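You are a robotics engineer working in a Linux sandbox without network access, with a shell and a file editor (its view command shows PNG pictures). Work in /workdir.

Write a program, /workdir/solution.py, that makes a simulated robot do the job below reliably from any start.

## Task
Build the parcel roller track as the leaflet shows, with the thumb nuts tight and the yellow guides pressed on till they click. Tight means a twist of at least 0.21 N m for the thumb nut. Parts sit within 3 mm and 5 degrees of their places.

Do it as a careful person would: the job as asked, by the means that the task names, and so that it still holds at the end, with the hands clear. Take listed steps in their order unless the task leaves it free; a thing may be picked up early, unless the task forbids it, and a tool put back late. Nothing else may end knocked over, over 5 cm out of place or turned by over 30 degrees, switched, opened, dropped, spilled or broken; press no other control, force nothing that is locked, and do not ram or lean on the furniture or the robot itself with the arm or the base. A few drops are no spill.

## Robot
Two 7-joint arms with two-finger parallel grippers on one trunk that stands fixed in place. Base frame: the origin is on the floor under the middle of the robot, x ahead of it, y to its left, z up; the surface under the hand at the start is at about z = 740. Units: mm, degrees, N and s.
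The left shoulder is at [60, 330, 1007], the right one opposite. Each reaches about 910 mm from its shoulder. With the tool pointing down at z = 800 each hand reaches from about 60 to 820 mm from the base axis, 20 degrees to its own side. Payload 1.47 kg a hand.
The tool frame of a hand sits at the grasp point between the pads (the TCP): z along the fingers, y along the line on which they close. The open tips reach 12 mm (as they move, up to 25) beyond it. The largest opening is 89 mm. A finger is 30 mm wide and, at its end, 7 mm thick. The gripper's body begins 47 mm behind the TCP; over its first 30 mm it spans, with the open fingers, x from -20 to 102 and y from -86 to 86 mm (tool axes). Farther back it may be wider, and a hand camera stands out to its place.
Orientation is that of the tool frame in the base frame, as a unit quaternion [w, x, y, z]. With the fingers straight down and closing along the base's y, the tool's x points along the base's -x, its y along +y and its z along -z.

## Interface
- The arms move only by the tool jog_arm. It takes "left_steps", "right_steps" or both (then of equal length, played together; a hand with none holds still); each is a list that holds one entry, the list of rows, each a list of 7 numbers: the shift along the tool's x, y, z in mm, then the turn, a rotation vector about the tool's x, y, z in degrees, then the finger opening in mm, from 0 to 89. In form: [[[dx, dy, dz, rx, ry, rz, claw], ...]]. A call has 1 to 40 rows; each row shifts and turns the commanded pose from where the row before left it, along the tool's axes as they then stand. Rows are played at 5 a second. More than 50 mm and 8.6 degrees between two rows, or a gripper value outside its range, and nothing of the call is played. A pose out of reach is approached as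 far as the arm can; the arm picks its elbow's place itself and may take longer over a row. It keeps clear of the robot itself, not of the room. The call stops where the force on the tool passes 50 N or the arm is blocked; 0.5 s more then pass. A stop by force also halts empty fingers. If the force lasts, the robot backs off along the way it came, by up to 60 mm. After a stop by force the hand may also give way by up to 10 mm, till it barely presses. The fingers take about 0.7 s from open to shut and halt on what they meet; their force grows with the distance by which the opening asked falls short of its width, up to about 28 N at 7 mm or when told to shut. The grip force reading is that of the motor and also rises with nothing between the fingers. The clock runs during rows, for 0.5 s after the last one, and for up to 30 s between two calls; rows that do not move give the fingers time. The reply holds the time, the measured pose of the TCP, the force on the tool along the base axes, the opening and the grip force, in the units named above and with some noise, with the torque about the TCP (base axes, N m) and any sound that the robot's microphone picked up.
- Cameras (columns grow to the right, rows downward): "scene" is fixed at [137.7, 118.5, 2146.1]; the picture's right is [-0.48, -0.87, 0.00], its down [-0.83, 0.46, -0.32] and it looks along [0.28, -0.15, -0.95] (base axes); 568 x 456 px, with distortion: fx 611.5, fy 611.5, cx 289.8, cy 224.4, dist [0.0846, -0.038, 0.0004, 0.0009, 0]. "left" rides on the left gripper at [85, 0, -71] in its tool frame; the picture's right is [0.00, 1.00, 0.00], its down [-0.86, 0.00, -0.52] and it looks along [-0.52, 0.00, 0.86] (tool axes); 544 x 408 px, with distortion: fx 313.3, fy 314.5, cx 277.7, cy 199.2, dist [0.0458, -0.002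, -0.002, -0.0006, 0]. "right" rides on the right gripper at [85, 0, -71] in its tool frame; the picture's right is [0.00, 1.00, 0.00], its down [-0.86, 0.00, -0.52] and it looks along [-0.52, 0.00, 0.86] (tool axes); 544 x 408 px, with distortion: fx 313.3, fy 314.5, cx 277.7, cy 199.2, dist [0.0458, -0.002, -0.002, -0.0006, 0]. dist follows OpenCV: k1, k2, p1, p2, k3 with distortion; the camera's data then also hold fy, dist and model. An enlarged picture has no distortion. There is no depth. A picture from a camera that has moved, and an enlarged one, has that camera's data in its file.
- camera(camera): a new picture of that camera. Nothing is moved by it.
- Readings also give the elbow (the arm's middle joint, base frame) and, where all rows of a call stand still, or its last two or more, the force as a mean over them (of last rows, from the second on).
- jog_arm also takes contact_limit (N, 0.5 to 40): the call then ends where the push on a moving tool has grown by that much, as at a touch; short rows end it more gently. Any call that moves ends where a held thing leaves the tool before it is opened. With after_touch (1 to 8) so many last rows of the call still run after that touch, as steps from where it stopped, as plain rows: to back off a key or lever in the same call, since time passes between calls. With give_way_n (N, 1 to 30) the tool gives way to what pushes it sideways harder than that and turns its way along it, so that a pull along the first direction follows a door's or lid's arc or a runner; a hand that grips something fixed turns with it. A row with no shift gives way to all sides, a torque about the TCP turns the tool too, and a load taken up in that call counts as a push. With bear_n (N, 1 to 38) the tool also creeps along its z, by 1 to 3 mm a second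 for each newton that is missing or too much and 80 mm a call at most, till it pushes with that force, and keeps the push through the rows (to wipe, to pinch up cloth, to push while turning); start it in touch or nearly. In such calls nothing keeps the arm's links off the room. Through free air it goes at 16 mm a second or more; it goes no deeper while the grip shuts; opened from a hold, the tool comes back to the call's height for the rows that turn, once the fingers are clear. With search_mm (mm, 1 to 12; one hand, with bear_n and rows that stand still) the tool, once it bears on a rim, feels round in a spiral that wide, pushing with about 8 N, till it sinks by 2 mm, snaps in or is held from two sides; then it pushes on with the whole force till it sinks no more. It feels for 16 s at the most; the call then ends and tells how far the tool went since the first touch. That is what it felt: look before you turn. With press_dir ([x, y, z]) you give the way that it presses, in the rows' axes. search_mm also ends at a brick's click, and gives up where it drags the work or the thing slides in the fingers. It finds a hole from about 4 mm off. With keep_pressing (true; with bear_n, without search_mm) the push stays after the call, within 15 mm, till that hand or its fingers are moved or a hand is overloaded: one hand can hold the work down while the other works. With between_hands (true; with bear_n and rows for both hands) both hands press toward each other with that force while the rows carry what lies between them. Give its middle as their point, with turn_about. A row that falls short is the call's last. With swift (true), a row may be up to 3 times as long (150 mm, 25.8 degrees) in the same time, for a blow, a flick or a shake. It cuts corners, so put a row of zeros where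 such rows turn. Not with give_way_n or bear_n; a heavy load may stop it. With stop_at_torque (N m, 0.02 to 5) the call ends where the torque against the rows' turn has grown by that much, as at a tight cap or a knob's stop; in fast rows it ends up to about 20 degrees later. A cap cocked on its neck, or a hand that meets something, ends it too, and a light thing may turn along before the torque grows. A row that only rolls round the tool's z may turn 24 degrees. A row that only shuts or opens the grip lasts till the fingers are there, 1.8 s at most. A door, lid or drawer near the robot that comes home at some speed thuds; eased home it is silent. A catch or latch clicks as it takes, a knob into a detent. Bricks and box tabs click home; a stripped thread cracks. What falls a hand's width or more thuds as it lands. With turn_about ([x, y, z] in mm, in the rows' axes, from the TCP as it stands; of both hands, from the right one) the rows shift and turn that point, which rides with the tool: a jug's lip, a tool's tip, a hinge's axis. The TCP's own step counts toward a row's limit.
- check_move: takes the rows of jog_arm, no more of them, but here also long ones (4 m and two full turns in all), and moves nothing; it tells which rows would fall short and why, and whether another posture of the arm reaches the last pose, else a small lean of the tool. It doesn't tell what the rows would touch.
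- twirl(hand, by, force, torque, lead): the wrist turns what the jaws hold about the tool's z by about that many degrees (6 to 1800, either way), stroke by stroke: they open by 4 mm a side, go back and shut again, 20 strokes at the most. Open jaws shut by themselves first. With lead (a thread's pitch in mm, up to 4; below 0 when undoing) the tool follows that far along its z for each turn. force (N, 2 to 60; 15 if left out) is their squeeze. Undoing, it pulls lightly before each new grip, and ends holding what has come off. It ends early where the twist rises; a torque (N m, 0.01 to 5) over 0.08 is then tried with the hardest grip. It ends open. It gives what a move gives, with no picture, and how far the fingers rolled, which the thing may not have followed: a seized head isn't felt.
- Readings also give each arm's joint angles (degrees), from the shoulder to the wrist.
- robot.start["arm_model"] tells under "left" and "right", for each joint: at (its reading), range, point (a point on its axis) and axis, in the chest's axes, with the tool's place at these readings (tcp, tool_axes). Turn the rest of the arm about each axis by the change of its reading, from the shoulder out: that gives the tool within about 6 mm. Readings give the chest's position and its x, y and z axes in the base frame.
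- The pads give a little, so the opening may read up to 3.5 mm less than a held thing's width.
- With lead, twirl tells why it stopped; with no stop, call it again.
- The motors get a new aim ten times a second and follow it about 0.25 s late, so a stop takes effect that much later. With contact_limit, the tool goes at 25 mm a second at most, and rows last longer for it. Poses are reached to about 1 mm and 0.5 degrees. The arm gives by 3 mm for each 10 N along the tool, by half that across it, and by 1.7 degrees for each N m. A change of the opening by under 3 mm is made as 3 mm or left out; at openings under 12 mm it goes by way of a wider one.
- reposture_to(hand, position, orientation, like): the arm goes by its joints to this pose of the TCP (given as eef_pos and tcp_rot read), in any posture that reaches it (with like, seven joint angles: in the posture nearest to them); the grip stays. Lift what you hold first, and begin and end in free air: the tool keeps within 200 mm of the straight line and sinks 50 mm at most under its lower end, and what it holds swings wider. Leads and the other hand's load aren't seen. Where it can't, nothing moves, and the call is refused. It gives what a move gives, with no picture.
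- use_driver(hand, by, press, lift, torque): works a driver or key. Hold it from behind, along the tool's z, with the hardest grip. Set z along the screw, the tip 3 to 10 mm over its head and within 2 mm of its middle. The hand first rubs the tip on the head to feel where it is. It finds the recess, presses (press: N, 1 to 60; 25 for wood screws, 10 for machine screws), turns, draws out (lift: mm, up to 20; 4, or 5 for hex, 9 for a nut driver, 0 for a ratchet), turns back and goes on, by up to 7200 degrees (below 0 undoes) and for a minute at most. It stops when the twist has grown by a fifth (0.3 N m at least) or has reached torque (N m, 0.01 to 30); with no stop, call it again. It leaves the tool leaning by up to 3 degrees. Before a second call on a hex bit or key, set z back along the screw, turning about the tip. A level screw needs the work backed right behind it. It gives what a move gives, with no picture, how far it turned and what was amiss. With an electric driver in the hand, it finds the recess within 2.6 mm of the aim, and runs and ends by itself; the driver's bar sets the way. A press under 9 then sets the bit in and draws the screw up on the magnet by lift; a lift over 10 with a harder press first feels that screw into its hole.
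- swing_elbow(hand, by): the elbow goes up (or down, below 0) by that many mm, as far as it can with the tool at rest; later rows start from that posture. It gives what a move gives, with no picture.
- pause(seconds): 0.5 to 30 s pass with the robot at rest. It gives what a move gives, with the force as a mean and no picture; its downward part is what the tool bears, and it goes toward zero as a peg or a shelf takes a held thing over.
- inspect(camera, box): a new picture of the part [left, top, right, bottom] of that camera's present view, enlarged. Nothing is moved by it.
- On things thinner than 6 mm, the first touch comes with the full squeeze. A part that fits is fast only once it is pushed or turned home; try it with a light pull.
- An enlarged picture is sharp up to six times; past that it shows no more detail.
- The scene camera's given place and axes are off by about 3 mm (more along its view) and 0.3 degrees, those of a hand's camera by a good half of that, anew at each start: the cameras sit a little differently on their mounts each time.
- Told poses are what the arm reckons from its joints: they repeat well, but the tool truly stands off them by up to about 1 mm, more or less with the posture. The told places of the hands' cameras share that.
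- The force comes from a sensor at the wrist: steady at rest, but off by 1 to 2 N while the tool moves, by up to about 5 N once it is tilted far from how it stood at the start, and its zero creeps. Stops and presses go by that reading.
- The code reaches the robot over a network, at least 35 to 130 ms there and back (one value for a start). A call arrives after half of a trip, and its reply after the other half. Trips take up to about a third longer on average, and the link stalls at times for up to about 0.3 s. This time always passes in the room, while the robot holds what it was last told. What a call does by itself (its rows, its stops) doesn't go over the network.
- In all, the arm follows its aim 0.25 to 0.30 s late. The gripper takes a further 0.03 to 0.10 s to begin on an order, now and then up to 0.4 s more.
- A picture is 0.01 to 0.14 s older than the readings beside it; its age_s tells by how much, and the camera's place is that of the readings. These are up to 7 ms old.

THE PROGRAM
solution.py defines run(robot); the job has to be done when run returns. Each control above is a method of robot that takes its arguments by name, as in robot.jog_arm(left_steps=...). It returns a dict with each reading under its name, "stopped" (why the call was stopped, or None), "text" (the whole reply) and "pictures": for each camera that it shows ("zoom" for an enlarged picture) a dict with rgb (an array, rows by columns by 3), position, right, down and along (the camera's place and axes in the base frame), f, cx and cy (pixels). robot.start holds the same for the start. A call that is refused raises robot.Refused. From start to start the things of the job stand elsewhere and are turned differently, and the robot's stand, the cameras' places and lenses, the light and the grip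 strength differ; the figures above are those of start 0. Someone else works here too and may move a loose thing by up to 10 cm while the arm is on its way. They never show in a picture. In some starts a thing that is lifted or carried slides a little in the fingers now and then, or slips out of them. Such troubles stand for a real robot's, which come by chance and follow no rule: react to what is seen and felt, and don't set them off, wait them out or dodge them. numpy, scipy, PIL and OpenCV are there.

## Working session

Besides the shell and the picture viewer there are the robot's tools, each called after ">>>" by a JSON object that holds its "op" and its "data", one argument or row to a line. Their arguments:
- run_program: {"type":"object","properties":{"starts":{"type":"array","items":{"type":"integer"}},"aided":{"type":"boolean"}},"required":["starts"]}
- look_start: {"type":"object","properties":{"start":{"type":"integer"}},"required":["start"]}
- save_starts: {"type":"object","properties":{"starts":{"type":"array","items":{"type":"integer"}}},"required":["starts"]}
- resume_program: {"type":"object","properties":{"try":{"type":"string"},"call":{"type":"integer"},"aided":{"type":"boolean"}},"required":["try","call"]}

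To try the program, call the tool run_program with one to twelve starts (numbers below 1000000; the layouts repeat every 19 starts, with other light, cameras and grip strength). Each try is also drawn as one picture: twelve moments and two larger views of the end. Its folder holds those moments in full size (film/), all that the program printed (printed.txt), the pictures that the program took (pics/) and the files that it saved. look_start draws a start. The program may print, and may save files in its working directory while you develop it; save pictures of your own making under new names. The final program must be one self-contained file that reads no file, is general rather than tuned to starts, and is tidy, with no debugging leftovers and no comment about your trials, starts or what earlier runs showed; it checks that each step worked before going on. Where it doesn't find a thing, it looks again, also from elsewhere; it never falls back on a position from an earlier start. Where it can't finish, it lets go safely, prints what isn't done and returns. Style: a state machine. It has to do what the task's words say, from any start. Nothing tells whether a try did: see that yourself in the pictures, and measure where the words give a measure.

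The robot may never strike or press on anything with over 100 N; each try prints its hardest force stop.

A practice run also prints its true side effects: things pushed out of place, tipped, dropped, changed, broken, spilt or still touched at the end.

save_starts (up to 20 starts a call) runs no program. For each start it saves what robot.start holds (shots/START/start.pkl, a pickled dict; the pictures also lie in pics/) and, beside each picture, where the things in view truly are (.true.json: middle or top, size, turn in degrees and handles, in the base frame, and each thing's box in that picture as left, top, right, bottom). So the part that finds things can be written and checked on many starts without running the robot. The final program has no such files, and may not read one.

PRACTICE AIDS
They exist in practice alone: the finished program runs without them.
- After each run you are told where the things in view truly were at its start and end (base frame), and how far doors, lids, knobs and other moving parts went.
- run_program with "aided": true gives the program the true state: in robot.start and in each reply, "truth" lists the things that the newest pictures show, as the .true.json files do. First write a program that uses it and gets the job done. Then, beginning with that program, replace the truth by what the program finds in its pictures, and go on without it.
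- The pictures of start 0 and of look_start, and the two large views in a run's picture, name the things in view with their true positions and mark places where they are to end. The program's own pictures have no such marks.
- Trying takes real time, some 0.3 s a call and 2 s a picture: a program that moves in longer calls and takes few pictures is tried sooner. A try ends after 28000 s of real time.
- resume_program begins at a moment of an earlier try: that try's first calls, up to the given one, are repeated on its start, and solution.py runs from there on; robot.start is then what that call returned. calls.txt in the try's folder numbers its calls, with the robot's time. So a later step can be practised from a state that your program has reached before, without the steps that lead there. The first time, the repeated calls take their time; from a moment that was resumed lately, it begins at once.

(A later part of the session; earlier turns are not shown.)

View /tmp/v/n.png

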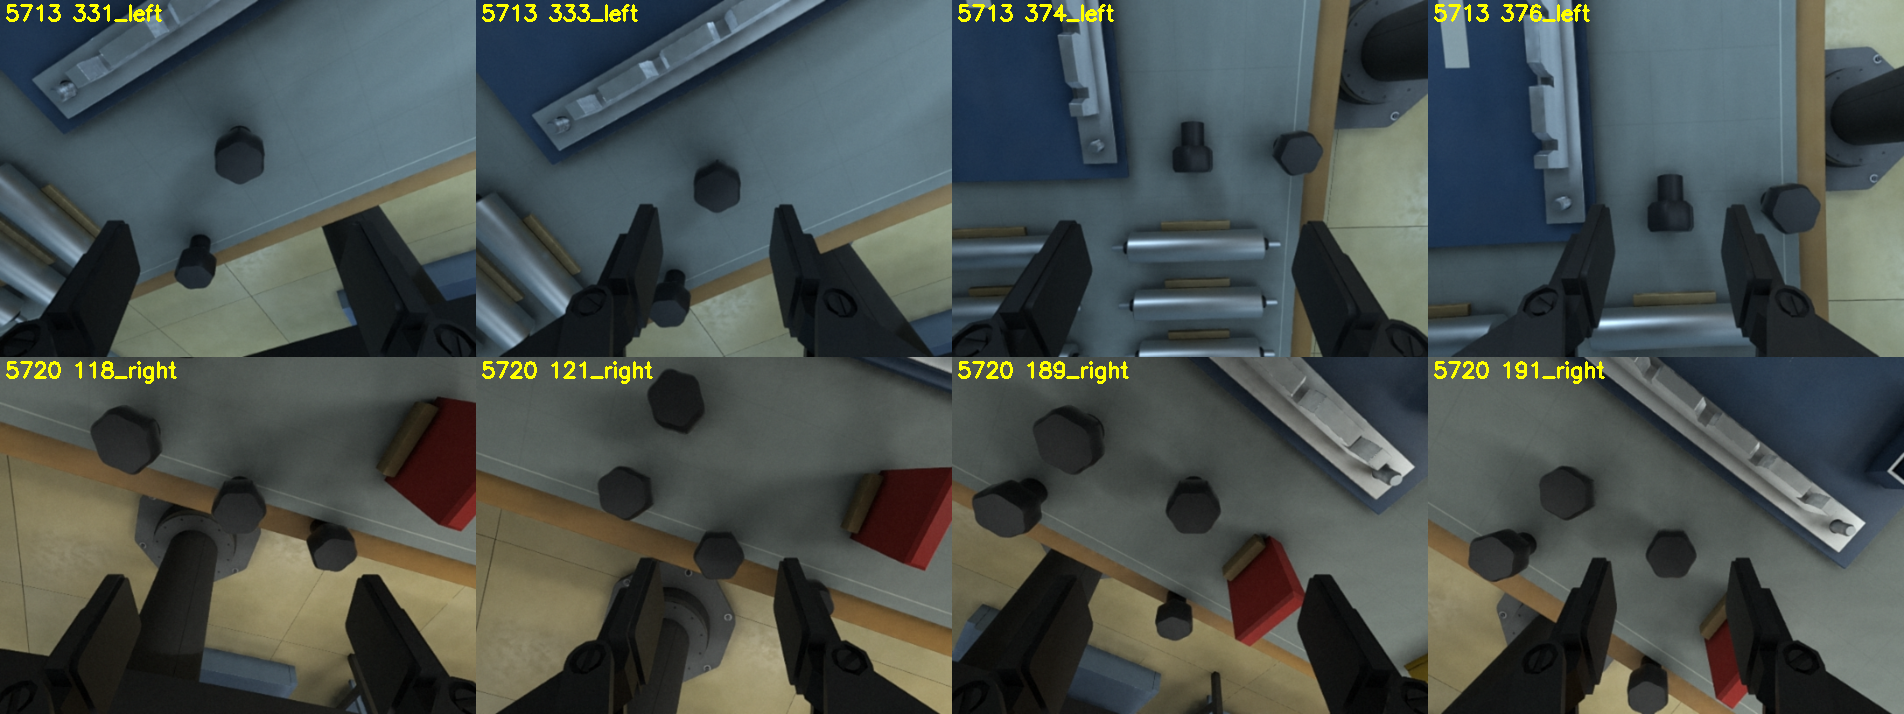

